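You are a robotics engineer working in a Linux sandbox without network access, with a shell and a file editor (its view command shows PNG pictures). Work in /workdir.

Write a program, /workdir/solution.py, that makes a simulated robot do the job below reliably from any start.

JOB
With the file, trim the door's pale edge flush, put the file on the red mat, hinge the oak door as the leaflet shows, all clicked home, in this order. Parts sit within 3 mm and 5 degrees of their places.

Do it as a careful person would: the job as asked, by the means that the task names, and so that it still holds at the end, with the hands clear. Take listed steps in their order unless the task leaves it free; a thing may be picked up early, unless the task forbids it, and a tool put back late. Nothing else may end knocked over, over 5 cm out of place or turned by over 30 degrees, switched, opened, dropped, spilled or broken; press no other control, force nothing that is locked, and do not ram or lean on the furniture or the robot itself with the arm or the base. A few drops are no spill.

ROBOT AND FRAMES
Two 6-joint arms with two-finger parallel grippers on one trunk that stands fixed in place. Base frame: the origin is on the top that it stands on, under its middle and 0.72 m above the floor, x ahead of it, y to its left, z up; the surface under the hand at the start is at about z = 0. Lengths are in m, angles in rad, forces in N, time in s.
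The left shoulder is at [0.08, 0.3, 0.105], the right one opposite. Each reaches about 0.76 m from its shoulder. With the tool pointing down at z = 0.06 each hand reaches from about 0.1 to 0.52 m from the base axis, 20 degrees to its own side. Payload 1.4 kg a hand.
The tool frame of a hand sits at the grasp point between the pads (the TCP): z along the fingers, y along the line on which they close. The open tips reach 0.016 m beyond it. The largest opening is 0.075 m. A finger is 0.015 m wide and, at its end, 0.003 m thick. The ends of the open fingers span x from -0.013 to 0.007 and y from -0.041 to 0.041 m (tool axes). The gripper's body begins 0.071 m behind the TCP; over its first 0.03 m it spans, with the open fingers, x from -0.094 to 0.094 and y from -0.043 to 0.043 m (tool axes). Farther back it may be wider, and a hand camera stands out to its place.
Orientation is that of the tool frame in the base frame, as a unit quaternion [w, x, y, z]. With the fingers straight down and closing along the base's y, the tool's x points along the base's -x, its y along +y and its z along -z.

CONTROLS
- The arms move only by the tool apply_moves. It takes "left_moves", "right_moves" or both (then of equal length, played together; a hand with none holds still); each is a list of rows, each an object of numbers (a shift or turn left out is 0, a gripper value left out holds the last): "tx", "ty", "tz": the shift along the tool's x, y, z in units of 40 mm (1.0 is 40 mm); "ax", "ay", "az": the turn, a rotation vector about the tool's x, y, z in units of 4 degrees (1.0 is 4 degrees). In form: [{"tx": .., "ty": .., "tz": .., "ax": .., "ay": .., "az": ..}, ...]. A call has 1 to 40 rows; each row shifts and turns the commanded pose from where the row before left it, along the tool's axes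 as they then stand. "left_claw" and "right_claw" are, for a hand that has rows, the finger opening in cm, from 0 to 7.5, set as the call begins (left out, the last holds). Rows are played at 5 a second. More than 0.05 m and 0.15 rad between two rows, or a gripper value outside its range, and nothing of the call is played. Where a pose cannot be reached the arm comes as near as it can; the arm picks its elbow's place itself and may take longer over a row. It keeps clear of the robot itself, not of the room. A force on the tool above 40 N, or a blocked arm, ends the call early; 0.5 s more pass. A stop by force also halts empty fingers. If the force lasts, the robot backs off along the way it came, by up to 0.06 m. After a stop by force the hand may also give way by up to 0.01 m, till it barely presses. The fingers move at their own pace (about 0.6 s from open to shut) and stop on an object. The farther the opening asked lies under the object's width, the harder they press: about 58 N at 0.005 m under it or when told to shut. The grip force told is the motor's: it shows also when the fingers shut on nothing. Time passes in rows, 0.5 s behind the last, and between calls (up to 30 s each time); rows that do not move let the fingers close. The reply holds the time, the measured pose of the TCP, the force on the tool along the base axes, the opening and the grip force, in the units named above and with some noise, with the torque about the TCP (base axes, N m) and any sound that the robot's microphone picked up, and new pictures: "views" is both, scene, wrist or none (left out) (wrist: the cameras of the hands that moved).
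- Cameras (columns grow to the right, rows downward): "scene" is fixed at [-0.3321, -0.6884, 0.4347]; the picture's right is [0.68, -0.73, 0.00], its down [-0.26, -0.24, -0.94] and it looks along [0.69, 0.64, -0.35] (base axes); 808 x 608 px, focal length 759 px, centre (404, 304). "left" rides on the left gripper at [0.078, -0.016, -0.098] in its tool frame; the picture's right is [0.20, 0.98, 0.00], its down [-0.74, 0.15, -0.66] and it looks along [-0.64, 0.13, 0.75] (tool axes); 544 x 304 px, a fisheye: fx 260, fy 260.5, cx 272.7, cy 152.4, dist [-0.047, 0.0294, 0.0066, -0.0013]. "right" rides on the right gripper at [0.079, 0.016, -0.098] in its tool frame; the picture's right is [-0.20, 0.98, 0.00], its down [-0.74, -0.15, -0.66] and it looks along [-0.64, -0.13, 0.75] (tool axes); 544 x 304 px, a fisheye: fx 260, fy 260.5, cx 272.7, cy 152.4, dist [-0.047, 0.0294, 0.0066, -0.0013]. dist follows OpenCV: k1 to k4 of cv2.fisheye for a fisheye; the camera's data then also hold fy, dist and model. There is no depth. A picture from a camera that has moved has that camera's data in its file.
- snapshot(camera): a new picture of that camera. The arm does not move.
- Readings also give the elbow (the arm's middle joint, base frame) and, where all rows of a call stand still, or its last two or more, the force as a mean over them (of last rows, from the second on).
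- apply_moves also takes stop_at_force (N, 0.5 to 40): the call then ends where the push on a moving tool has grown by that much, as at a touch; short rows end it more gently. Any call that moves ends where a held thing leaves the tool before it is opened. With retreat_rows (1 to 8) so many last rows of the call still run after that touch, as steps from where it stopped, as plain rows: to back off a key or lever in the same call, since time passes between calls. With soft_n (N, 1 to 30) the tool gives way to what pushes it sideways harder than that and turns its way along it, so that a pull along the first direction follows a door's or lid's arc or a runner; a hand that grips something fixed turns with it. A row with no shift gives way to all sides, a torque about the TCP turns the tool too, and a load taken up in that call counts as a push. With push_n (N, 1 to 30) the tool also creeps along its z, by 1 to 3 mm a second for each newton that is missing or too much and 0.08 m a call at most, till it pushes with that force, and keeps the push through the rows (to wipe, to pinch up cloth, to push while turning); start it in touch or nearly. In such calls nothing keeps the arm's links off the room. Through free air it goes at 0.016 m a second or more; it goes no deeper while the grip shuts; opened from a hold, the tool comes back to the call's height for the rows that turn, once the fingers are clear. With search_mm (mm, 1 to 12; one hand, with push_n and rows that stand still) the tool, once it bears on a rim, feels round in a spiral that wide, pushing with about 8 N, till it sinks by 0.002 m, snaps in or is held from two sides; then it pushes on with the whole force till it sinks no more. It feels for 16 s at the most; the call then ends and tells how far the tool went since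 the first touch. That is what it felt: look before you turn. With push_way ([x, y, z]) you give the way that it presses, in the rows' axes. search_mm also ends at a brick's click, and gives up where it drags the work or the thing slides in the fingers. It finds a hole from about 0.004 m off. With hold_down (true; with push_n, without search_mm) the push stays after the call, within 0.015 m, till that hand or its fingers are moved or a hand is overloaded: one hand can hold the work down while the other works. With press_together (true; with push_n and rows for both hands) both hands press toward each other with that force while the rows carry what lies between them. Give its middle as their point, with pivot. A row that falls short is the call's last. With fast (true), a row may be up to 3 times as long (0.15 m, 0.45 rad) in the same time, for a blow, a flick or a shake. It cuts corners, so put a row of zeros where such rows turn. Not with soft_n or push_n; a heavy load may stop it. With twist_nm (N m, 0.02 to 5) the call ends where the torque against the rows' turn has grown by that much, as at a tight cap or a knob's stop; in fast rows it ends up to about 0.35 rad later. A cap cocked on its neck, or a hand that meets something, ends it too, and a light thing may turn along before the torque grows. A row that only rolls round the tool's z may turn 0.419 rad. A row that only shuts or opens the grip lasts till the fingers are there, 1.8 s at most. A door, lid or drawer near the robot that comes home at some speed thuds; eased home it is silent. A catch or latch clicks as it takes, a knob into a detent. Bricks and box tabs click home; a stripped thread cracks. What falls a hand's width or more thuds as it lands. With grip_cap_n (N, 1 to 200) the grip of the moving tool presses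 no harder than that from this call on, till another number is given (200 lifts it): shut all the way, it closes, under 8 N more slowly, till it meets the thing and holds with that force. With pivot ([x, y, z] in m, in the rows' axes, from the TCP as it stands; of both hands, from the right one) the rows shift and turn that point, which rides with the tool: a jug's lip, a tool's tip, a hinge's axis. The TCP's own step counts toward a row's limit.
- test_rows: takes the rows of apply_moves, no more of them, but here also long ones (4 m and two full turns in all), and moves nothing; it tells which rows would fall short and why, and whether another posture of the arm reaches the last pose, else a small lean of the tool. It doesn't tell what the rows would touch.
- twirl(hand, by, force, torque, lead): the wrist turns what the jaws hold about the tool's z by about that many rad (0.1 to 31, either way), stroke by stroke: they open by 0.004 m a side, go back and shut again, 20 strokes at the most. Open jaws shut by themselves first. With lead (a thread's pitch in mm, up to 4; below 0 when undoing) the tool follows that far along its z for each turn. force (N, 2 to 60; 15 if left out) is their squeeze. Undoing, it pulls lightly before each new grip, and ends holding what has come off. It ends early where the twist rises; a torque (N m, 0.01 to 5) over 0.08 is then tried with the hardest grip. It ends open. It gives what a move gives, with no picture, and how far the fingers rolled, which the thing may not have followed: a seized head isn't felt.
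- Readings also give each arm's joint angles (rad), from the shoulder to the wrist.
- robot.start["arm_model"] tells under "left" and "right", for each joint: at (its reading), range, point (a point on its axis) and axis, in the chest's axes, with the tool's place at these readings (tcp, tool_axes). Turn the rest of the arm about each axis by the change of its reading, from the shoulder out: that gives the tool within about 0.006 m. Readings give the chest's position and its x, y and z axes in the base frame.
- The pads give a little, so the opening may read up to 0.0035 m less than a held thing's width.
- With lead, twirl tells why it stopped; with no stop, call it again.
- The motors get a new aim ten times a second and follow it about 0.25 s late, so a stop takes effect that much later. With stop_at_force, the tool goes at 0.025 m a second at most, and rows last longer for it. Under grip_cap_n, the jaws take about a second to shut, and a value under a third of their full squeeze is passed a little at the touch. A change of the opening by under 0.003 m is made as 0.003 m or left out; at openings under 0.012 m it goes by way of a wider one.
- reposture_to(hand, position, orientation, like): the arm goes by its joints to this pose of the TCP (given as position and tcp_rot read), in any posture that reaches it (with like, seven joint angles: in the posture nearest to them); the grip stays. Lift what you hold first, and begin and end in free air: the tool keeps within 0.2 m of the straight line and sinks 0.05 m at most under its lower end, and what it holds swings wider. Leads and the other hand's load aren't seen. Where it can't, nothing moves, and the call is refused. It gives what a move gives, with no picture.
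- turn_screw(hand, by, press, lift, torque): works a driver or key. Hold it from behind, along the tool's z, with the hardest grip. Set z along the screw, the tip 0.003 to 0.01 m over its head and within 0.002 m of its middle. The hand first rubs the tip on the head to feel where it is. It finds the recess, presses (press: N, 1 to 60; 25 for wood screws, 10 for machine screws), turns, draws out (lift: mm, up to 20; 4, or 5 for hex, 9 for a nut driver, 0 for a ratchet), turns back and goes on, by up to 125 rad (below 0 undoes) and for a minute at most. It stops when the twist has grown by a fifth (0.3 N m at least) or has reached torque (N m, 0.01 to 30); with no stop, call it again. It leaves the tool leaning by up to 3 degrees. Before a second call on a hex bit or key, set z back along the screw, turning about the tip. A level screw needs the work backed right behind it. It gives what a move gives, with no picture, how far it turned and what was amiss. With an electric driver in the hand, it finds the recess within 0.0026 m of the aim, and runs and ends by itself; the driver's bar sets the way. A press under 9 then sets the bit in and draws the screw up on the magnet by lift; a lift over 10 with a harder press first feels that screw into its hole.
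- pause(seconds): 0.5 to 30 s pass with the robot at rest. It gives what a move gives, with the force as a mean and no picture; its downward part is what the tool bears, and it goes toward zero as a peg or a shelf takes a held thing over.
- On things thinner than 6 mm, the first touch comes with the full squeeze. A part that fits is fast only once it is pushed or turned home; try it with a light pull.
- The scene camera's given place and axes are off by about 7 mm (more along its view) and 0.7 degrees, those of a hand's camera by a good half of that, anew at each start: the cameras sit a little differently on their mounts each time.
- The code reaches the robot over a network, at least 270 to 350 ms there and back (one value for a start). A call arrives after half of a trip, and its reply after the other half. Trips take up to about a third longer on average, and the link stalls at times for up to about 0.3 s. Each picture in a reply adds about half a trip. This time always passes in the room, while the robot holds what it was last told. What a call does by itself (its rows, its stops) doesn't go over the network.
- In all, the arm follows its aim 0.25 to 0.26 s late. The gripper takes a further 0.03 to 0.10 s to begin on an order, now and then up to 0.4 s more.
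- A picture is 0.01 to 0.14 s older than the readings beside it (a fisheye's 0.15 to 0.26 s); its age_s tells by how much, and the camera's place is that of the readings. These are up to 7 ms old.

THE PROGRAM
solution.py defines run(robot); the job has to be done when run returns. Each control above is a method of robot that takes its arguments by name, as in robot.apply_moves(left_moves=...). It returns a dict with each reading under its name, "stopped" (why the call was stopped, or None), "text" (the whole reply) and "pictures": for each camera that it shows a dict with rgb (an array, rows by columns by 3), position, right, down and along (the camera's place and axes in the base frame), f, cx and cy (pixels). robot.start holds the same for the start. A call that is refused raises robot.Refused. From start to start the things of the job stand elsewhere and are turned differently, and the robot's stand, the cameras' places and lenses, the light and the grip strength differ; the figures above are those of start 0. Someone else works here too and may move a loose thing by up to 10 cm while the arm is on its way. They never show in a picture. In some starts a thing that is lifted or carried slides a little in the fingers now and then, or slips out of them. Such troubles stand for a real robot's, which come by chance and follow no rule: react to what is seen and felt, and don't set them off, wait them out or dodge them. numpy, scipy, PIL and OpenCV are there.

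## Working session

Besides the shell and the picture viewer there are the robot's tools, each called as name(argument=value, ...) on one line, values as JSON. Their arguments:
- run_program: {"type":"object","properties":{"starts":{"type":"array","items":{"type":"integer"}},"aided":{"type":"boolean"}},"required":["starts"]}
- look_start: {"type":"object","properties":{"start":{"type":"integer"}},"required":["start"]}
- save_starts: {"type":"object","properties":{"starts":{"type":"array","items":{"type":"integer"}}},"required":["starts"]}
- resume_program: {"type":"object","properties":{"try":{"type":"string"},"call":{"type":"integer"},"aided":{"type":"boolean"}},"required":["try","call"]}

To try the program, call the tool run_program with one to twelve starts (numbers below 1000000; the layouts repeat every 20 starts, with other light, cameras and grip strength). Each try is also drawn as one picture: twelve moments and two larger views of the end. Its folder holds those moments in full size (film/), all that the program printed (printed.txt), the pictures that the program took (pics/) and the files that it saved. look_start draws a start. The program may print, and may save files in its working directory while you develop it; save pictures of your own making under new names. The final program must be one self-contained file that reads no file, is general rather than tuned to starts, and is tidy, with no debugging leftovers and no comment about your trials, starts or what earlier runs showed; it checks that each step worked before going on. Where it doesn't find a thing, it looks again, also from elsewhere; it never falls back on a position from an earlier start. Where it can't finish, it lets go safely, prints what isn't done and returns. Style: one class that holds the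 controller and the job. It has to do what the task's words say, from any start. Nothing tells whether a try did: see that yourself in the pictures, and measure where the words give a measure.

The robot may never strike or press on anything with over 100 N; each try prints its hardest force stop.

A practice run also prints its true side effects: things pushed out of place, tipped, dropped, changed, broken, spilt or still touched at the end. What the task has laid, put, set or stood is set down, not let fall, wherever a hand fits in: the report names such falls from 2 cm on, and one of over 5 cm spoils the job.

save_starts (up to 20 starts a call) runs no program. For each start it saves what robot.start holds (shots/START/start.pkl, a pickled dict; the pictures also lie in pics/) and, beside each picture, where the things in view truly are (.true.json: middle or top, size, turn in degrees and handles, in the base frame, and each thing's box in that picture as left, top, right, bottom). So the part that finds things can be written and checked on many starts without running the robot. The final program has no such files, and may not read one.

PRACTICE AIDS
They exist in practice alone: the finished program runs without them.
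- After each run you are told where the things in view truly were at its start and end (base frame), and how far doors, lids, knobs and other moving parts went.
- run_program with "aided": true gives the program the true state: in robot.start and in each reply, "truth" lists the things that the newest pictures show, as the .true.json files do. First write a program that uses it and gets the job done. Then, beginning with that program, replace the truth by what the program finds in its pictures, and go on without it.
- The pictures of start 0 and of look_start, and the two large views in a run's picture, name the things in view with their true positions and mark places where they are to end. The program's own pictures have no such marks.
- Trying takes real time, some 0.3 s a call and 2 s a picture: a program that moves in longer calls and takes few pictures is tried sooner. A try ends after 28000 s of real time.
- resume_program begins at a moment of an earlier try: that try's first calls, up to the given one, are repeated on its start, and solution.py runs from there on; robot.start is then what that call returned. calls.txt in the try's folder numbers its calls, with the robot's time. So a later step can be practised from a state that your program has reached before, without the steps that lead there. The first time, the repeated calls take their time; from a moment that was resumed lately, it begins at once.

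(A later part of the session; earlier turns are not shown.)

run_program(starts=[340,341,343,344,346,351,352,353,355,356,358,367], aided=true)

```text
start 340: the program ran to its end; ended at 1810 s after 424 calls; force stops 0; side effects: none; picture: runs/045_start340/film.png
truly, at the start (base frame, m): file middle [0.319, -0.325, 0.028], turned 30.0 degrees; small oak door middle [0.269, -0.02, 0.041], turned -90.0 degrees; red mat top [0.319, -0.325, 0.021], turned -90.0 degrees; cup hinge middle [0.225, 0.215, 0.023], turned -90.0 degrees; cup hinge middle [0.225, 0.315, 0.023], turned -90.0 degrees; expanding pin middle [0.319, 0.19, 0.017], turned -90.0 degrees; expanding pin middle [0.319, 0.235, 0.017], turned -90.0 degrees; arm cover middle [0.394, 0.215, 0.019], turned -90.0 degrees; expanding pin middle [0.293, 0.443, 0.011], turned -4.0 degrees; expanding pin middle [0.233, 0.477, 0.006], turned 176.0 degrees; arm cover middle [0.394, 0.265, 0.019], turned -90.0 degrees; hinge leaflet middle [0.594, -0.245, 0.133], turned -90.0 degrees; press leaflet middle [0.594, 0.205, 0.133], turned -90.0 degrees; door job board middle [0.319, -0.02, 0.021], turned -90.0 degrees; rough pine batten middle [0.81, -0.382, 0.014], turned 90.0 degrees; white spirit bottle middle [0.76, -0.04, 0.122], turned 70.0 degrees
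truly, at the end (base frame, m): file middle [0.325, -0.323, 0.028], turned 30.0 degrees; small oak door middle [0.269, -0.02, 0.041], turned -90.0 degrees; red mat top [0.319, -0.325, 0.021], turned -90.0 degrees; cup hinge middle [0.372, -0.105, 0.056], turned -90.0 degrees; cup hinge middle [0.372, 0.064, 0.056], turned -90.0 degrees; expanding pin middle [0.337, -0.081, 0.052], turned -120.0 degrees; expanding pin middle [0.337, -0.129, 0.052], turned -134.0 degrees; arm cover middle [0.386, -0.105, 0.074], turned -90.0 degrees; expanding pin middle [0.337, 0.089, 0.052], turned -29.0 degrees; expanding pin middle [0.337, 0.041, 0.052], turned 173.0 degrees; arm cover middle [0.386, 0.065, 0.073], turned -90.0 degrees; hinge leaflet middle [0.594, -0.245, 0.133], turned -90.0 degrees; press leaflet middle [0.594, 0.205, 0.133], turned -90.0 degrees; door job board middle [0.319, -0.02, 0.021], turned -90.0 degrees
The edge is flush, the file is on the mat and the door is hinged.
RESULT None
 end call 424 real 2473 wait 2054 cpu 226

start 341: the program ran to its end; ended at 2065 s after 404 calls; force stops 0; side effects: hd pin0 on the floor; picture: runs/045_start341/film.png
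truly, at the start (base frame, m): file middle [0.319, -0.325, 0.028], turned 30.0 degrees; small oak door middle [0.269, -0.02, 0.041], turned -90.0 degrees; red mat top [0.319, -0.325, 0.021], turned -90.0 degrees; cup hinge middle [0.225, 0.215, 0.023], turned -90.0 degrees; cup hinge middle [0.225, 0.315, 0.023], turned -90.0 degrees; expanding pin middle [0.133, 0.229, 0.011], turned -127.0 degrees; expanding pin middle [0.319, 0.235, 0.017], turned -90.0 degrees; arm cover middle [0.394, 0.215, 0.019], turned -90.0 degrees; expanding pin middle [0.319, 0.28, 0.017], turned -90.0 degrees; expanding pin middle [0.319, 0.325, 0.017], turned -90.0 degrees; arm cover middle [0.394, 0.265, 0.019], turned -90.0 degrees; hinge leaflet middle [0.594, -0.245, 0.133], turned -90.0 degrees; press leaflet middle [0.594, 0.205, 0.133], turned -90.0 degrees; door job board middle [0.319, -0.02, 0.021], turned -90.0 degrees; rough pine batten middle [0.81, -0.382, 0.014], turned 90.0 degrees; white spirit bottle middle [0.76, -0.04, 0.122], turned 70.0 degrees
truly, at the end (base frame, m): file middle [0.323, -0.324, 0.028], turned 30.0 degrees; small oak door middle [0.27, -0.019, 0.041], turned -90.0 degrees; red mat top [0.319, -0.325, 0.021], turned -90.0 degrees; cup hinge middle [0.372, -0.104, 0.055], turned -90.0 degrees; cup hinge middle [0.373, 0.066, 0.056], turned -90.0 degrees; expanding pin middle [0.338, -0.128, 0.052], turned -128.0 degrees; arm cover middle [0.394, 0.215, 0.019], turned -90.0 degrees; expanding pin middle [0.338, -0.08, 0.052], turned -145.0 degrees; expanding pin middle [0.338, 0.042, 0.052], turned -159.0 degrees; arm cover middle [0.394, 0.265, 0.019], turned -90.0 degrees; hinge leaflet middle [0.594, -0.245, 0.133], turned -90.0 degrees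; press leaflet middle [0.594, 0.205, 0.133], turned -90.0 degrees; door job board middle [0.319, -0.02, 0.021], turned -90.0 degrees
Not done: not every pin is fitted, and the steps after that are left.
RESULT None
 end call 404 real 2497 wait 2028 cpu 317

start 343: the program ran to its end; ended at 1421 s after 359 calls; force stops 1, the hardest at 40 N; side effects: none; picture: runs/045_start343/film.png
truly, at the start (base frame, m): file middle [0.319, -0.325, 0.028], turned 30.0 degrees; small oak door middle [0.269, -0.02, 0.041], turned -90.0 degrees; red mat top [0.319, -0.325, 0.021], turned -90.0 degrees; cup hinge middle [0.225, 0.215, 0.023], turned -90.0 degrees; cup hinge middle [0.225, 0.315, 0.023], turned -90.0 degrees; expanding pin middle [0.319, 0.19, 0.017], turned -90.0 degrees; expanding pin middle [0.319, 0.235, 0.017], turned -90.0 degrees; arm cover middle [0.394, 0.215, 0.019], turned -90.0 degrees; expanding pin middle [0.319, 0.28, 0.017], turned -90.0 degrees; expanding pin middle [0.353, 0.465, 0.006], turned 162.0 degrees; arm cover middle [0.394, 0.265, 0.019], turned -90.0 degrees; hinge leaflet middle [0.594, -0.245, 0.133], turned -90.0 degrees; press leaflet middle [0.594, 0.205, 0.133], turned -90.0 degrees; door job board middle [0.319, -0.02, 0.021], turned -90.0 degrees; rough pine batten middle [0.81, -0.382, 0.014], turned 90.0 degrees; white spirit bottle middle [0.76, -0.04, 0.122], turned 70.0 degrees
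truly, at the end (base frame, m): file middle [0.324, -0.322, 0.028], turned 30.0 degrees; small oak door middle [0.269, -0.02, 0.041], turned -90.0 degrees; red mat top [0.319, -0.325, 0.021], turned -90.0 degrees; cup hinge middle [0.372, -0.105, 0.055], turned -90.0 degrees; cup hinge middle [0.372, 0.065, 0.055], turned -90.0 degrees; expanding pin middle [0.337, -0.08, 0.052], turned -109.0 degrees; expanding pin middle [0.337, -0.128, 0.052], turned -134.0 degrees; arm cover middle [0.387, -0.105, 0.073], turned -90.0 degrees; expanding pin middle [0.337, 0.042, 0.052], turned -152.0 degrees; expanding pin middle [0.337, 0.09, 0.053], turned -117.0 degrees; arm cover middle [0.386, 0.065, 0.073], turned -90.0 degrees; hinge leaflet middle [0.594, -0.245, 0.133], turned -90.0 degrees; press leaflet middle [0.594, 0.205, 0.133], turned -90.0 degrees; door job board middle [0.319, -0.02, 0.021], turned -90.0 degrees
The edge is flush, the file is on the mat and the door is hinged.
RESULT None
 end call 359 real 2087 wait 1756 cpu 151

start 344: the program ran to its end; ended at 1513 s after 417 calls; force stops 0; side effects: none; picture: runs/045_start344/film.png
truly, at the start (base frame, m): file middle [0.369, -0.275, 0.028], turned 30.0 degrees; small oak door middle [0.319, 0.03, 0.041], turned -90.0 degrees; red mat top [0.369, -0.275, 0.021], turned -90.0 degrees; cup hinge middle [0.275, 0.265, 0.023], turned -90.0 degrees; cup hinge middle [0.275, 0.365, 0.023], turned -90.0 degrees; expanding pin middle [0.369, 0.24, 0.017], turned -90.0 degrees; expanding pin middle [0.259, 0.508, 0.006], turned 177.0 degrees; arm cover middle [0.444, 0.265, 0.019], turned -90.0 degrees; expanding pin middle [0.181, 0.47, 0.011], turned -90.0 degrees; expanding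 pin middle [0.136, 0.253, 0.006], turned 108.0 degrees; arm cover middle [0.444, 0.315, 0.019], turned -90.0 degrees; press leaflet middle [0.644, 0.255, 0.133], turned -90.0 degrees; hinge leaflet middle [0.644, -0.195, 0.133], turned -90.0 degrees; door job board middle [0.369, 0.03, 0.021], turned -90.0 degrees
truly, at the end (base frame, m): file middle [0.371, -0.275, 0.028], turned 30.0 degrees; small oak door middle [0.318, 0.03, 0.041], turned -90.0 degrees; red mat top [0.369, -0.275, 0.021], turned -90.0 degrees; cup hinge middle [0.421, -0.055, 0.055], turned -90.0 degrees; cup hinge middle [0.421, 0.115, 0.055], turned -90.0 degrees; expanding pin middle [0.386, -0.079, 0.052], turned -132.0 degrees; expanding pin middle [0.386, 0.091, 0.052], turned -95.0 degrees; arm cover middle [0.436, 0.115, 0.073], turned -90.0 degrees; expanding pin middle [0.386, -0.031, 0.052], turned 126.0 degrees; expanding pin middle [0.387, 0.139, 0.052], turned 16.0 degrees; arm cover middle [0.436, -0.055, 0.073], turned -90.0 degrees; press leaflet middle [0.644, 0.255, 0.133], turned -90.0 degrees; hinge leaflet middle [0.644, -0.195, 0.133], turned -90.0 degrees; door job board middle [0.369, 0.03, 0.021], turned -90.0 degrees
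The edge is flush, the file is on the mat and the door is hinged.
RESULT None
 end call 417 real 2153 wait 1913 cpu 132

start 346: the program ran to its end; ended at 1402 s after 263 calls; force stops 0; side effects: none; picture: runs/045_start346/film.png
truly, at the start (base frame, m): file middle [0.369, -0.275, 0.028], turned 30.0 degrees; small oak door middle [0.319, 0.03, 0.041], turned -90.0 degrees; red mat top [0.369, -0.275, 0.021], turned -90.0 degrees; cup hinge middle [0.275, 0.265, 0.023], turned -90.0 degrees; cup hinge middle [0.275, 0.365, 0.023], turned -90.0 degrees; expanding pin middle [0.369, 0.24, 0.017], turned -90.0 degrees; expanding pin middle [0.369, 0.285, 0.017], turned -90.0 degrees; arm cover middle [0.444, 0.265, 0.019], turned -90.0 degrees; expanding pin middle [0.369, 0.33, 0.017], turned -90.0 degrees; expanding pin middle [0.369, 0.375, 0.017], turned -90.0 degrees; arm cover middle [0.444, 0.315, 0.019], turned -90.0 degrees; press leaflet middle [0.644, 0.255, 0.133], turned -90.0 degrees; hinge leaflet middle [0.644, -0.195, 0.133], turned -90.0 degrees; door job board middle [0.369, 0.03, 0.021], turned -90.0 degrees
truly, at the end (base frame, m): file middle [0.369, -0.273, 0.028], turned 30.0 degrees; small oak door middle [0.32, 0.03, 0.041], turned -90.0 degrees; red mat top [0.369, -0.275, 0.021], turned -90.0 degrees; cup hinge middle [0.423, -0.054, 0.056], turned -90.0 degrees; press leaflet middle [0.644, 0.255, 0.133], turned -90.0 degrees; hinge leaflet middle [0.644, -0.195, 0.133], turned -90.0 degrees; door job board middle [0.369, 0.03, 0.021], turned -90.0 degrees
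Not done: not every hinge is fitted, and the steps after that are left.
RESULT None
 end call 263 real 1894 wait 1399 cpu 290

start 351: the program ran to its end; ended at 1431 s after 381 calls; force stops 0; side effects: none; picture: runs/045_start351/film.png
truly, at the start (base frame, m): file middle [0.369, -0.375, 0.028], turned 30.0 degrees; small oak door middle [0.319, -0.07, 0.041], turned -90.0 degrees; red mat top [0.369, -0.375, 0.021], turned -90.0 degrees; cup hinge middle [0.275, 0.165, 0.023], turned -90.0 degrees; cup hinge middle [0.275, 0.265, 0.023], turned -90.0 degrees; expanding pin middle [0.139, 0.227, 0.006], turned -86.0 degrees; expanding pin middle [0.369, 0.185, 0.017], turned -90.0 degrees; arm cover middle [0.444, 0.165, 0.019], turned -90.0 degrees; expanding pin middle [0.369, 0.23, 0.017], turned -90.0 degrees; expanding pin middle [0.369, 0.275, 0.017], turned -90.0 degrees; arm cover middle [0.444, 0.215, 0.019], turned -90.0 degrees; hinge leaflet middle [0.644, -0.295, 0.133], turned -90.0 degrees; door job board middle [0.369, -0.07, 0.021], turned -90.0 degrees; press leaflet middle [0.644, 0.155, 0.133], turned -90.0 degrees
truly, at the end (base frame, m): file middle [0.371, -0.372, 0.028], turned 30.0 degrees; small oak door middle [0.319, -0.07, 0.041], turned -90.0 degrees; red mat top [0.369, -0.375, 0.021], turned -90.0 degrees; cup hinge middle [0.422, -0.155, 0.055], turned -90.0 degrees; cup hinge middle [0.422, 0.015, 0.055], turned -90.0 degrees; expanding pin middle [0.387, 0.039, 0.052], turned -51.0 degrees; expanding pin middle [0.387, -0.179, 0.052], turned -116.0 degrees; arm cover middle [0.436, -0.155, 0.073], turned 90.0 degrees; expanding pin middle [0.387, -0.009, 0.052], turned -141.0 degrees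; expanding pin middle [0.387, -0.131, 0.052], turned -142.0 degrees; arm cover middle [0.437, 0.015, 0.073], turned -90.0 degrees; door job board middle [0.369, -0.07, 0.021], turned -90.0 degrees; hinge leaflet middle [0.644, -0.295, 0.133], turned -90.0 degrees
The edge is flush, the file is on the mat and the door is hinged.
RESULT None
 end call 381 real 2189 wait 1835 cpu 148

start 352: the program ran to its end; ended at 1126 s after 292 calls; force stops 0; side effects: none; picture: runs/045_start352/film.png
truly, at the start (base frame, m): file middle [0.369, -0.325, 0.028], turned 30.0 degrees; small oak door middle [0.319, -0.02, 0.041], turned -90.0 degrees; red mat top [0.369, -0.325, 0.021], turned -90.0 degrees; cup hinge middle [0.275, 0.215, 0.023], turned -90.0 degrees; cup hinge middle [0.36, 0.414, 0.02], turned 130.0 degrees; expanding pin middle [0.369, 0.19, 0.017], turned -90.0 degrees; expanding pin middle [0.241, 0.316, 0.017], turned 24.0 degrees; arm cover middle [0.444, 0.215, 0.019], turned -90.0 degrees; expanding pin middle [0.265, 0.42, 0.011], turned -96.0 degrees; expanding pin middle [0.369, 0.325, 0.017], turned -90.0 degrees; arm cover middle [0.444, 0.265, 0.019], turned -90.0 degrees; hinge leaflet middle [0.644, -0.245, 0.133], turned -90.0 degrees; press leaflet middle [0.644, 0.205, 0.133], turned -90.0 degrees; door job board middle [0.369, -0.02, 0.021], turned -90.0 degrees
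truly, at the end (base frame, m): file middle [0.372, -0.322, 0.028], turned 30.0 degrees; small oak door middle [0.319, -0.019, 0.041], turned -90.0 degrees; red mat top [0.369, -0.325, 0.021], turned -90.0 degrees; cup hinge middle [0.422, -0.104, 0.055], turned -90.0 degrees; cup hinge middle [0.422, 0.066, 0.056], turned -90.0 degrees; expanding pin middle [0.387, -0.08, 0.052], turned -109.0 degrees; expanding pin middle [0.387, 0.042, 0.052], turned -59.0 degrees; arm cover middle [0.436, 0.066, 0.073], turned -90.0 degrees; expanding pin middle [0.387, 0.09, 0.053], turned 140.0 degrees; expanding pin middle [0.387, -0.128, 0.052], turned -157.0 degrees; arm cover middle [0.436, -0.104, 0.073], turned -90.0 degrees; hinge leaflet middle [0.644, -0.245, 0.133], turned -90.0 degrees; press leaflet middle [0.644, 0.205, 0.133], turned -90.0 degrees; door job board middle [0.369, -0.02, 0.021], turned -90.0 degrees
The edge is flush, the file is on the mat and the door is hinged.
RESULT None
 end call 292 real 1633 wait 1353 cpu 100

start 353: the program ran to its end; ended at 1319 s after 345 calls; force stops 0; side effects: none; picture: runs/045_start353/film.png
truly, at the start (base frame, m): file middle [0.369, -0.325, 0.028], turned 30.0 degrees; small oak door middle [0.319, -0.02, 0.041], turned -90.0 degrees; red mat top [0.369, -0.325, 0.021], turned -90.0 degrees; cup hinge middle [0.275, 0.215, 0.023], turned -90.0 degrees; cup hinge middle [0.275, 0.315, 0.023], turned -90.0 degrees; expanding pin middle [0.191, 0.204, 0.017], turned 166.0 degrees; expanding pin middle [0.369, 0.235, 0.017], turned -90.0 degrees; arm cover middle [0.444, 0.215, 0.019], turned -90.0 degrees; expanding pin middle [0.371, 0.468, 0.006], turned -8.0 degrees; expanding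 pin middle [0.309, 0.42, 0.011], turned 6.0 degrees; arm cover middle [0.444, 0.265, 0.019], turned -90.0 degrees; hinge leaflet middle [0.644, -0.245, 0.133], turned -90.0 degrees; press leaflet middle [0.644, 0.205, 0.133], turned -90.0 degrees; door job board middle [0.369, -0.02, 0.021], turned -90.0 degrees
truly, at the end (base frame, m): file middle [0.369, -0.327, 0.028], turned 30.0 degrees; small oak door middle [0.318, -0.019, 0.041], turned -90.0 degrees; red mat top [0.369, -0.325, 0.021], turned -90.0 degrees; cup hinge middle [0.422, -0.104, 0.055], turned -91.0 degrees; cup hinge middle [0.421, 0.066, 0.055], turned -90.0 degrees; expanding pin middle [0.386, 0.09, 0.052], turned 140.0 degrees; expanding pin middle [0.386, -0.128, 0.052], turned -136.0 degrees; arm cover middle [0.436, -0.104, 0.073], turned -90.0 degrees; expanding pin middle [0.386, 0.042, 0.052], turned 128.0 degrees; expanding pin middle [0.386, -0.08, 0.052], turned -30.0 degrees; arm cover middle [0.436, 0.066, 0.073], turned -90.0 degrees; hinge leaflet middle [0.644, -0.245, 0.133], turned -90.0 degrees; press leaflet middle [0.644, 0.205, 0.133], turned -90.0 degrees; door job board middle [0.369, -0.02, 0.021], turned -90.0 degrees
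The edge is flush, the file is on the mat and the door is hinged.
RESULT None
 end call 345 real 1802 wait 1497 cpu 128

start 355: the program ran to its end; ended at 1312 s after 343 calls; force stops 0; side effects: none; picture: runs/045_start355/film.png
truly, at the start (base frame, m): file middle [0.369, -0.275, 0.028], turned 30.0 degrees; small oak door middle [0.319, 0.03, 0.041], turned -90.0 degrees; red mat top [0.369, -0.275, 0.021], turned -90.0 degrees; cup hinge middle [0.275, 0.265, 0.023], turned -90.0 degrees; cup hinge middle [0.275, 0.365, 0.023], turned -90.0 degrees; expanding pin middle [0.369, 0.24, 0.017], turned -90.0 degrees; expanding pin middle [0.369, 0.285, 0.017], turned -90.0 degrees; arm cover middle [0.444, 0.265, 0.019], turned -90.0 degrees; expanding pin middle [0.305, 0.518, 0.006], turned -164.0 degrees; expanding pin middle [0.125, 0.395, 0.006], turned -91.0 degrees; arm cover middle [0.444, 0.315, 0.019], turned -90.0 degrees; press leaflet middle [0.644, 0.255, 0.133], turned -90.0 degrees; hinge leaflet middle [0.644, -0.195, 0.133], turned -90.0 degrees; door job board middle [0.369, 0.03, 0.021], turned -90.0 degrees
truly, at the end (base frame, m): file middle [0.373, -0.273, 0.028], turned 31.0 degrees; small oak door middle [0.319, 0.031, 0.041], turned -90.0 degrees; red mat top [0.369, -0.275, 0.021], turned -90.0 degrees; cup hinge middle [0.422, -0.054, 0.055], turned -90.0 degrees; cup hinge middle [0.422, 0.116, 0.055], turned -90.0 degrees; expanding pin middle [0.387, -0.078, 0.052], turned -140.0 degrees; expanding pin middle [0.387, -0.03, 0.052], turned -127.0 degrees; arm cover middle [0.436, -0.054, 0.073], turned -90.0 degrees; expanding pin middle [0.387, 0.14, 0.052], turned -171.0 degrees; expanding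 pin middle [0.387, 0.092, 0.052], turned -40.0 degrees; arm cover middle [0.436, 0.116, 0.073], turned -90.0 degrees; press leaflet middle [0.644, 0.255, 0.133], turned -90.0 degrees; hinge leaflet middle [0.644, -0.195, 0.133], turned -90.0 degrees; door job board middle [0.369, 0.03, 0.021], turned -90.0 degrees
The edge is flush, the file is on the mat and the door is hinged.
RESULT None
 end call 343 real 1876 wait 1558 cpu 133

start 356: the program ran to its end; ended at 1441 s after 375 calls; force stops 0; side effects: none; picture: runs/045_start356/film.png
truly, at the start (base frame, m): file middle [0.369, -0.275, 0.028], turned 30.0 degrees; small oak door middle [0.319, 0.03, 0.041], turned -90.0 degrees; red mat top [0.369, -0.275, 0.021], turned -90.0 degrees; cup hinge middle [0.275, 0.265, 0.023], turned -90.0 degrees; cup hinge middle [0.275, 0.365, 0.023], turned -90.0 degrees; expanding pin middle [0.369, 0.24, 0.017], turned -90.0 degrees; expanding pin middle [0.187, 0.407, 0.011], turned -59.0 degrees; arm cover middle [0.375, 0.48, 0.009], turned -91.0 degrees; expanding pin middle [0.369, 0.33, 0.017], turned -90.0 degrees; expanding pin middle [0.328, 0.463, 0.017], turned -35.0 degrees; arm cover middle [0.177, 0.333, 0.009], turned -158.0 degrees; hinge leaflet middle [0.644, -0.195, 0.133], turned -90.0 degrees; door job board middle [0.369, 0.03, 0.021], turned -90.0 degrees
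truly, at the end (base frame, m): file middle [0.367, -0.277, 0.028], turned 30.0 degrees; small oak door middle [0.319, 0.031, 0.041], turned -90.0 degrees; red mat top [0.369, -0.275, 0.021], turned -90.0 degrees; cup hinge middle [0.423, -0.054, 0.056], turned -90.0 degrees; cup hinge middle [0.422, 0.116, 0.055], turned -90.0 degrees; expanding pin middle [0.387, -0.03, 0.052], turned -129.0 degrees; expanding pin middle [0.387, 0.092, 0.052], turned -156.0 degrees; arm cover middle [0.437, 0.116, 0.072], turned -90.0 degrees; expanding pin middle [0.387, -0.078, 0.052], turned -152.0 degrees; expanding pin middle [0.387, 0.14, 0.053], turned 177.0 degrees; arm cover middle [0.437, -0.054, 0.073], turned -90.0 degrees; press leaflet middle [0.644, 0.255, 0.133], turned -90.0 degrees; hinge leaflet middle [0.644, -0.195, 0.133], turned -90.0 degrees; door job board middle [0.369, 0.03, 0.021], turned -90.0 degrees
The edge is flush, the file is on the mat and the door is hinged.
RESULT None
 end call 375 real 1963 wait 1609 cpu 162

start 358: the program ran to its end; ended at 1118 s after 303 calls; force stops 0; side effects: none; picture: runs/045_start358/film.png
truly, at the start (base frame, m): file middle [0.369, -0.325, 0.028], turned 30.0 degrees; small oak door middle [0.319, -0.02, 0.041], turned -90.0 degrees; red mat top [0.369, -0.325, 0.021], turned -90.0 degrees; cup hinge middle [0.275, 0.215, 0.023], turned -90.0 degrees; cup hinge middle [0.275, 0.315, 0.023], turned -90.0 degrees; expanding pin middle [0.369, 0.19, 0.017], turned -90.0 degrees; expanding pin middle [0.369, 0.235, 0.017], turned -90.0 degrees; arm cover middle [0.444, 0.215, 0.019], turned -90.0 degrees; expanding pin middle [0.369, 0.28, 0.017], turned -90.0 degrees; expanding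 pin middle [0.355, 0.426, 0.006], turned 177.0 degrees; arm cover middle [0.444, 0.265, 0.019], turned -90.0 degrees; hinge leaflet middle [0.645, -0.271, 0.133], turned -90.0 degrees; press leaflet middle [0.644, 0.205, 0.133], turned -90.0 degrees; door job board middle [0.369, -0.02, 0.021], turned -90.0 degrees
truly, at the end (base frame, m): file middle [0.372, -0.324, 0.028], turned 30.0 degrees; small oak door middle [0.319, -0.019, 0.041], turned -90.0 degrees; red mat top [0.369, -0.325, 0.021], turned -90.0 degrees; cup hinge middle [0.422, -0.104, 0.055], turned -90.0 degrees; cup hinge middle [0.422, 0.066, 0.055], turned -90.0 degrees; expanding pin middle [0.387, 0.042, 0.052], turned -123.0 degrees; expanding pin middle [0.387, -0.08, 0.052], turned -118.0 degrees; arm cover middle [0.436, 0.066, 0.073], turned -90.0 degrees; expanding pin middle [0.387, -0.128, 0.052], turned -143.0 degrees; expanding pin middle [0.387, 0.09, 0.052], turned 140.0 degrees; arm cover middle [0.436, -0.104, 0.073], turned -90.0 degrees; hinge leaflet middle [0.645, -0.271, 0.133], turned -90.0 degrees; door job board middle [0.369, -0.02, 0.021], turned -90.0 degrees; press leaflet middle [0.644, 0.205, 0.133], turned -90.0 degrees
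The edge is flush, the file is on the mat and the door is hinged.
RESULT None
 end call 303 real 1657 wait 1382 cpu 101

start 367: the program ran to its end; ended at 1151 s after 299 calls; force stops 0; side effects: none; picture: runs/045_start367/film.png
truly, at the start (base frame, m): file middle [0.319, -0.225, 0.028], turned 30.0 degrees; small oak door middle [0.269, 0.08, 0.041], turned -90.0 degrees; red mat top [0.319, -0.225, 0.021], turned -90.0 degrees; cup hinge middle [0.225, 0.315, 0.023], turned -90.0 degrees; cup hinge middle [0.144, 0.437, 0.016], turned -76.0 degrees; expanding pin middle [0.319, 0.29, 0.017], turned -90.0 degrees; expanding pin middle [0.319, 0.335, 0.017], turned -90.0 degrees; arm cover middle [0.394, 0.315, 0.019], turned -90.0 degrees; expanding pin middle [0.319, 0.38, 0.017], turned -90.0 degrees; expanding pin middle [0.319, 0.425, 0.017], turned -90.0 degrees; arm cover middle [0.394, 0.365, 0.019], turned -90.0 degrees; press leaflet middle [0.594, 0.305, 0.133], turned -90.0 degrees; hinge leaflet middle [0.594, -0.145, 0.133], turned -90.0 degrees; door job board middle [0.319, 0.08, 0.021], turned -90.0 degrees; rough pine batten middle [0.81, -0.282, 0.014], turned 90.0 degrees; white spirit bottle middle [0.76, 0.06, 0.122], turned 70.0 degrees
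truly, at the end (base frame, m): file middle [0.319, -0.224, 0.028], turned 30.0 degrees; small oak door middle [0.269, 0.08, 0.041], turned -90.0 degrees; red mat top [0.319, -0.225, 0.021], turned -90.0 degrees; cup hinge middle [0.372, 0.166, 0.055], turned -90.0 degrees; cup hinge middle [0.371, -0.004, 0.055], turned -90.0 degrees; expanding pin middle [0.336, -0.029, 0.052], turned -142.0 degrees; expanding pin middle [0.337, 0.019, 0.052], turned -146.0 degrees; arm cover middle [0.386, 0.166, 0.073], turned -91.0 degrees; expanding pin middle [0.337, 0.141, 0.052], turned -166.0 degrees; expanding pin middle [0.337, 0.189, 0.052], turned -148.0 degrees; arm cover middle [0.386, -0.004, 0.073], turned -90.0 degrees; press leaflet middle [0.594, 0.305, 0.133], turned -90.0 degrees; door job board middle [0.319, 0.08, 0.021], turned -90.0 degrees; hinge leaflet middle [0.594, -0.145, 0.133], turned -90.0 degrees
The edge is flush, the file is on the mat and the door is hinged.
RESULT None
 end call 299 real 1773 wait 1503 cpu 98
```

```bash
cd /workdir; ls dev/src; wc -l dev/src/*; grep -v "stroked\|  rub\|stretch\|creep" runs/045_start346/trace.txt | cut -c1-190 | tail -80
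```

```text
00_head.py
10_geometry.py
20_pictures.py
30_shapes.py
40_arms.py
45_moves.py
47_room.py
50_sight.py
60_parts.py
70_handling.py
80_job.py
   102 dev/src/00_head.py
   105 dev/src/10_geometry.py
   163 dev/src/20_pictures.py
   405 dev/src/30_shapes.py
   133 dev/src/40_arms.py
    95 dev/src/45_moves.py
   204 dev/src/47_room.py
   135 dev/src/50_sight.py
   166 dev/src/60_parts.py
   361 dev/src/70_handling.py
   226 dev/src/80_job.py
  2095 total
14 v11 examine file [-2, -304, 29] t2 h29 share 0.96 err [-70.1, -36.5, 2.8] t1 y30.0
23 v19 examine hinge [-119, 234, 17] t0 h0 share 0.32 err [0.5, -1.1, -0.4] t0 y-90.0
25 v21 examine hinge [-119, 335, 18] t0 h-0 share 0.30 err [-0.1, -0.5, 0.4] t0 y-90.0
25 v21 examine pin False share 0.00 no truth
27 v23 examine pin [0, 299, 18] t0 h-150 share 0.30 err [-0.1, -0.8, -0.4] t0 y-90.0
29 v25 examine pin [0, 344, 17] t0 h-156 share 0.32 err [0.4, -0.7, -1.0] t0 y-90.0
31 v27 examine pin [0, 210, 18] t0 h-2 share 0.31 err [0.2, -0.5, -0.5] t0 y-90.0
33 v29 examine cover [74, 285, 19] t0 h-180 share 0.54 err [-0.7, -0.1, 0.6] t0 y-90.0
35 v31 examine cover [74, 235, 19] t0 h-180 share 0.57 err [-0.9, -0.0, 0.9] t0 y-90.0
checkpoint trim call 35 real 407 wait 167 cpu 68
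37 v32 hover file [-1, -307, 29] t2 h29 share 0.20 err [-69.7, -40.1, 2.8] t1 y30.0 moved [0.4, -3.5, 0.0, -0.0, 0.0, 0.0]
42  shut miss [0.8, -0.0, 0.7, -0.1, -0.3, 0.2] w 0.0226
115 ridges [3, 2, 0, 0, 2, 3, 5, 5, 8, 5, 2, 4, 2, 2, 1, 1, 2, 1, 2, 0, 0, 0, 0, 1, 0, 1, 1, 2, 0]
117 v44 examine file [-3, -301, 29] t2 h30 share 0.97 err [-70.4, -36.6, 2.8] t1 y30.0
126 v52 examine pin [0, 254, 17] t0 h-120 share 0.32 err [0.1, -0.9, -0.9] t0 y-90.0
checkpoint hinge call 126 real 1028 wait 758 cpu 92
126 PLAN hinge [-119, 234, 17] t0 h0 c 1.5 left g15/0.0 y0 p20 s0 -> [28, -85, 50] t0 h0 y-0 p20 s0 final
127 v53 hover hinge [-119, 234, 17] t0 h-0 share 0.21 err [-0.0, -0.6, -0.4] t0 y-90.0 moved [-0.5, 0.6, 0.0, 0.0, 0.0, -0.4]
132  shut miss [0.6, 0.1, 0.3, 0.2, -0.1, -0.1] w 0.0155
134 !! stopped in row 12 (left hand): the held thing left the tool; the commanded pose is now the measured one
148 v64 examine hinge [-199, 37, 78] t51 h62 share -0.04 err [-208.6, -153.6, 33.5] t180 y76.0
154    look v70 agree 0.59 twist [0.0, 0.3, -0.0]
164 v79 examine hinge [157, -352, 38] t48 h44 share 0.01 err [150.7, -548.4, -9.3] t180 y76.0
166 v81 examine hinge [-126, -367, 42] t41 h-178 share -0.01 err [-172.5, -580.5, 19.8] t180 y76.0
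178    look v92 agree 0.28 twist [0.1, -0.4, 0.0]
179    look v93 agree 0.00 twist [0.0, 0.0, 0.0]
194 PLAN hinge [-119, 335, 18] t0 h-0 c 2.0 left g15/0.0 y-0 p20 s-0 -> [28, -85, 50] t0 h0 y-0 p20 s0 final
195 v107 hover hinge [-120, 335, 18] t0 h-0 share 0.21 err [-0.5, -0.3, 0.4] t0 y-90.0 moved [-0.4, 0.1, 0.0, -0.0, 0.0, 0.3]
198  shut miss [-0.4, -0.3, 0.0, -0.1, -0.1, -0.3] w 0.0155
200 v108  in hand [-0.4, -0.7, -0.1] share 0.22 agree 0.94 [24, -85, 65] t1 h-0 err [-1.4, 0.1, -0.1] t1 y-90.0
201 v109  in hand [0.5, -0.7, 0.3] share 0.22 agree 0.94 [29, -87, 77] t1 h0 err [-2.2, -0.3, 1.1] t1 y-90.0
202 v110  in hand [-0.1, 0.1, -0.3] share 0.22 agree 0.95 [28, -82, 66] t1 h0 err [-2.2, -0.4, 1.0] t0 y-90.0
205    back [-0.18 -1.06 -0.21]
206 v111  in hand [1.1, -0.6, 0.2] share 0.26 agree 0.97 [27, -85, 51] t0 h0 err [-1.6, -1.1, 0.3] t0 y-90.0
206 v111   shake drift [0.4, -0.3, 0.6] seen [-0.4, -0.1, 0.8, 0.1, 0.0, 0.0] agree 0.97 err [-1.6, -1.1, 0.3] t0 y-90.0
231 v132 examine hinge [-205, -221, 18] t44 h80 share -0.04 err [-250.9, -112.4, -38.1] t0 y-90.0
233 v134 examine hinge [154, -327, 39] t47 h-94 share -0.00 err [102.1, -268.7, -12.5] t0 y-90.0
245    look v145 agree 0.24 twist [-0.1, -0.2, -0.2]
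246    look v146 agree 0.00 twist [0.0, 0.0, 0.0]
RESULT None
end call 263 real 1894 wait 1399 cpu 290
```

```bash
cd /workdir; python dev/t103.py 045 2>&1 | cut -c1-200 | head -90
```

```text
340 hl24:grbs hl-4:grrrbs pl20:gTr5Tr5Trbsp!p pl16:gTrrbsp!p pl6:gXe7 pl-0:ge pl46:gXe pl-48:e pl-48:ge pl8:gTrrbsp!p pl-48:gTr5bse pl8:gsp!p cl32:grbs! cl8:grbs!pe
341 hl24:grbs hl-4:grbs pl20:gTr4bsp!p pl16:gTrrrbs!p pl4:gTr5Tr5Trbsp!p pl6:ge29
343 hl28:gXe hl28:grbs hl0:grbs pl20:gTrrbsp!p pl16:gTrrbsp!p pl4:gTrrbsp! pl2:gXe pl-48:e pl-48:gTrrrbse pl8:e pl8:gs!p cl32:grbse cr16:gs!p cl12:grbsp!pe
344 hl20:grbs hl8:grbs pl20:gTrbsp!p pl12:gTrbsp!p pl6:ge pl-40:gTr5Tr5Tr5e pl-40:gTr5Tr5Tr5e pl-40:gTr5bse pl8:gsp!p pl-6:ge pl44:gTrrbse pl8:e pl8:gsp!p cl28:grbs!p cl12:grbsp!pe
346 hl20:gXeee hl20:grbsee
351 hr28:e hl48:grbs hl16:grbs pr32:gTr5Trrrbsp!p pl28:gTrrbs!p pl12:gTrrrbsp!p pl-22:ge pl44:gXe pl-48:e pl-48:gTr5Trrrbse pl12:gsp!p cl8:ge cr12:gr4bsp!p cl16:grbsp!pe
352 hl36:grbs hl-8:gr4bse hl12:gr5bs pl28:gTr4bs!p pl20:gTrrbs!p pl8:gTrbs!p pl8:gTrrbs!p cl40:grbse cr16:gsp!p cl16:grbs!pe
353 hl32:grbs hl4:grbs pr20:ee pl24:gTrrrbs!p pl-24:gTrrbs!p pl6:ge pl-40:gTr5Trbse pl8:gsp!p pl-2:ge pl44:gTrbse pl8:e pl8:gs!p cl40:grrrbse cr16:gs!p cl12:grbs!pe
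355 hl20:grbs hl8:grbs pl20:gTrbsp!p pl16:gTrrbsp!p pl6:ge pr44:gTrrbse pl8:gsp!p pl2:ge pl-48:e pl-48:gTr5Trrbse pl8:e pl8:gs!p cl28:grbs!p cl12:grbsp!pe
356 hl20:grbs hl8:grbs pl20:gTrrbs!p pl12:ee pl12:gTrrbs!p pl-4:gTrbsp!p pl-2:ge pl44:gTrrbse pl8:e pl8:gs!p cl-30:ge cl44:ge cr16:grrbsp!p cl10:ge cr44:ge cl12:grbspp!pe
358 hl36:grbs hl8:grbs pl28:gTrbs!p pl20:gTrrbs!p pl12:gTrrbsp!p pl-2:ge pl44:gTrbse pl12:gsp!p cl44:grbse cr12:gsp!p cl16:grbs!pe
367 hl8:gXe hl8:gr4bs hl-4:grbs pl8:gTr4bs!p pl8:gTrrbsp!p pl0:gTrrbsp!p pl0:gTrbsp!p cl16:gr5bs!p cl8:grrbsp!pe
pin in 54 ['0.01', '0.08', '0.09', '0.10', '0.11', '0.11', '0.11', '0.12', '0.12', '0.12', '0.13', '0.13', '0.13', '0.14', '0.14', '0.15', '0.15', '0.15', '0.15', '0.16', '0.16', '0.17', '0.18', '0.19
pin out 1 ['0.22']
cover out 3 ['0.34', '0.42', '0.43']
hinge in 1 ['0.45']
hinge out 1 ['0.61']
```

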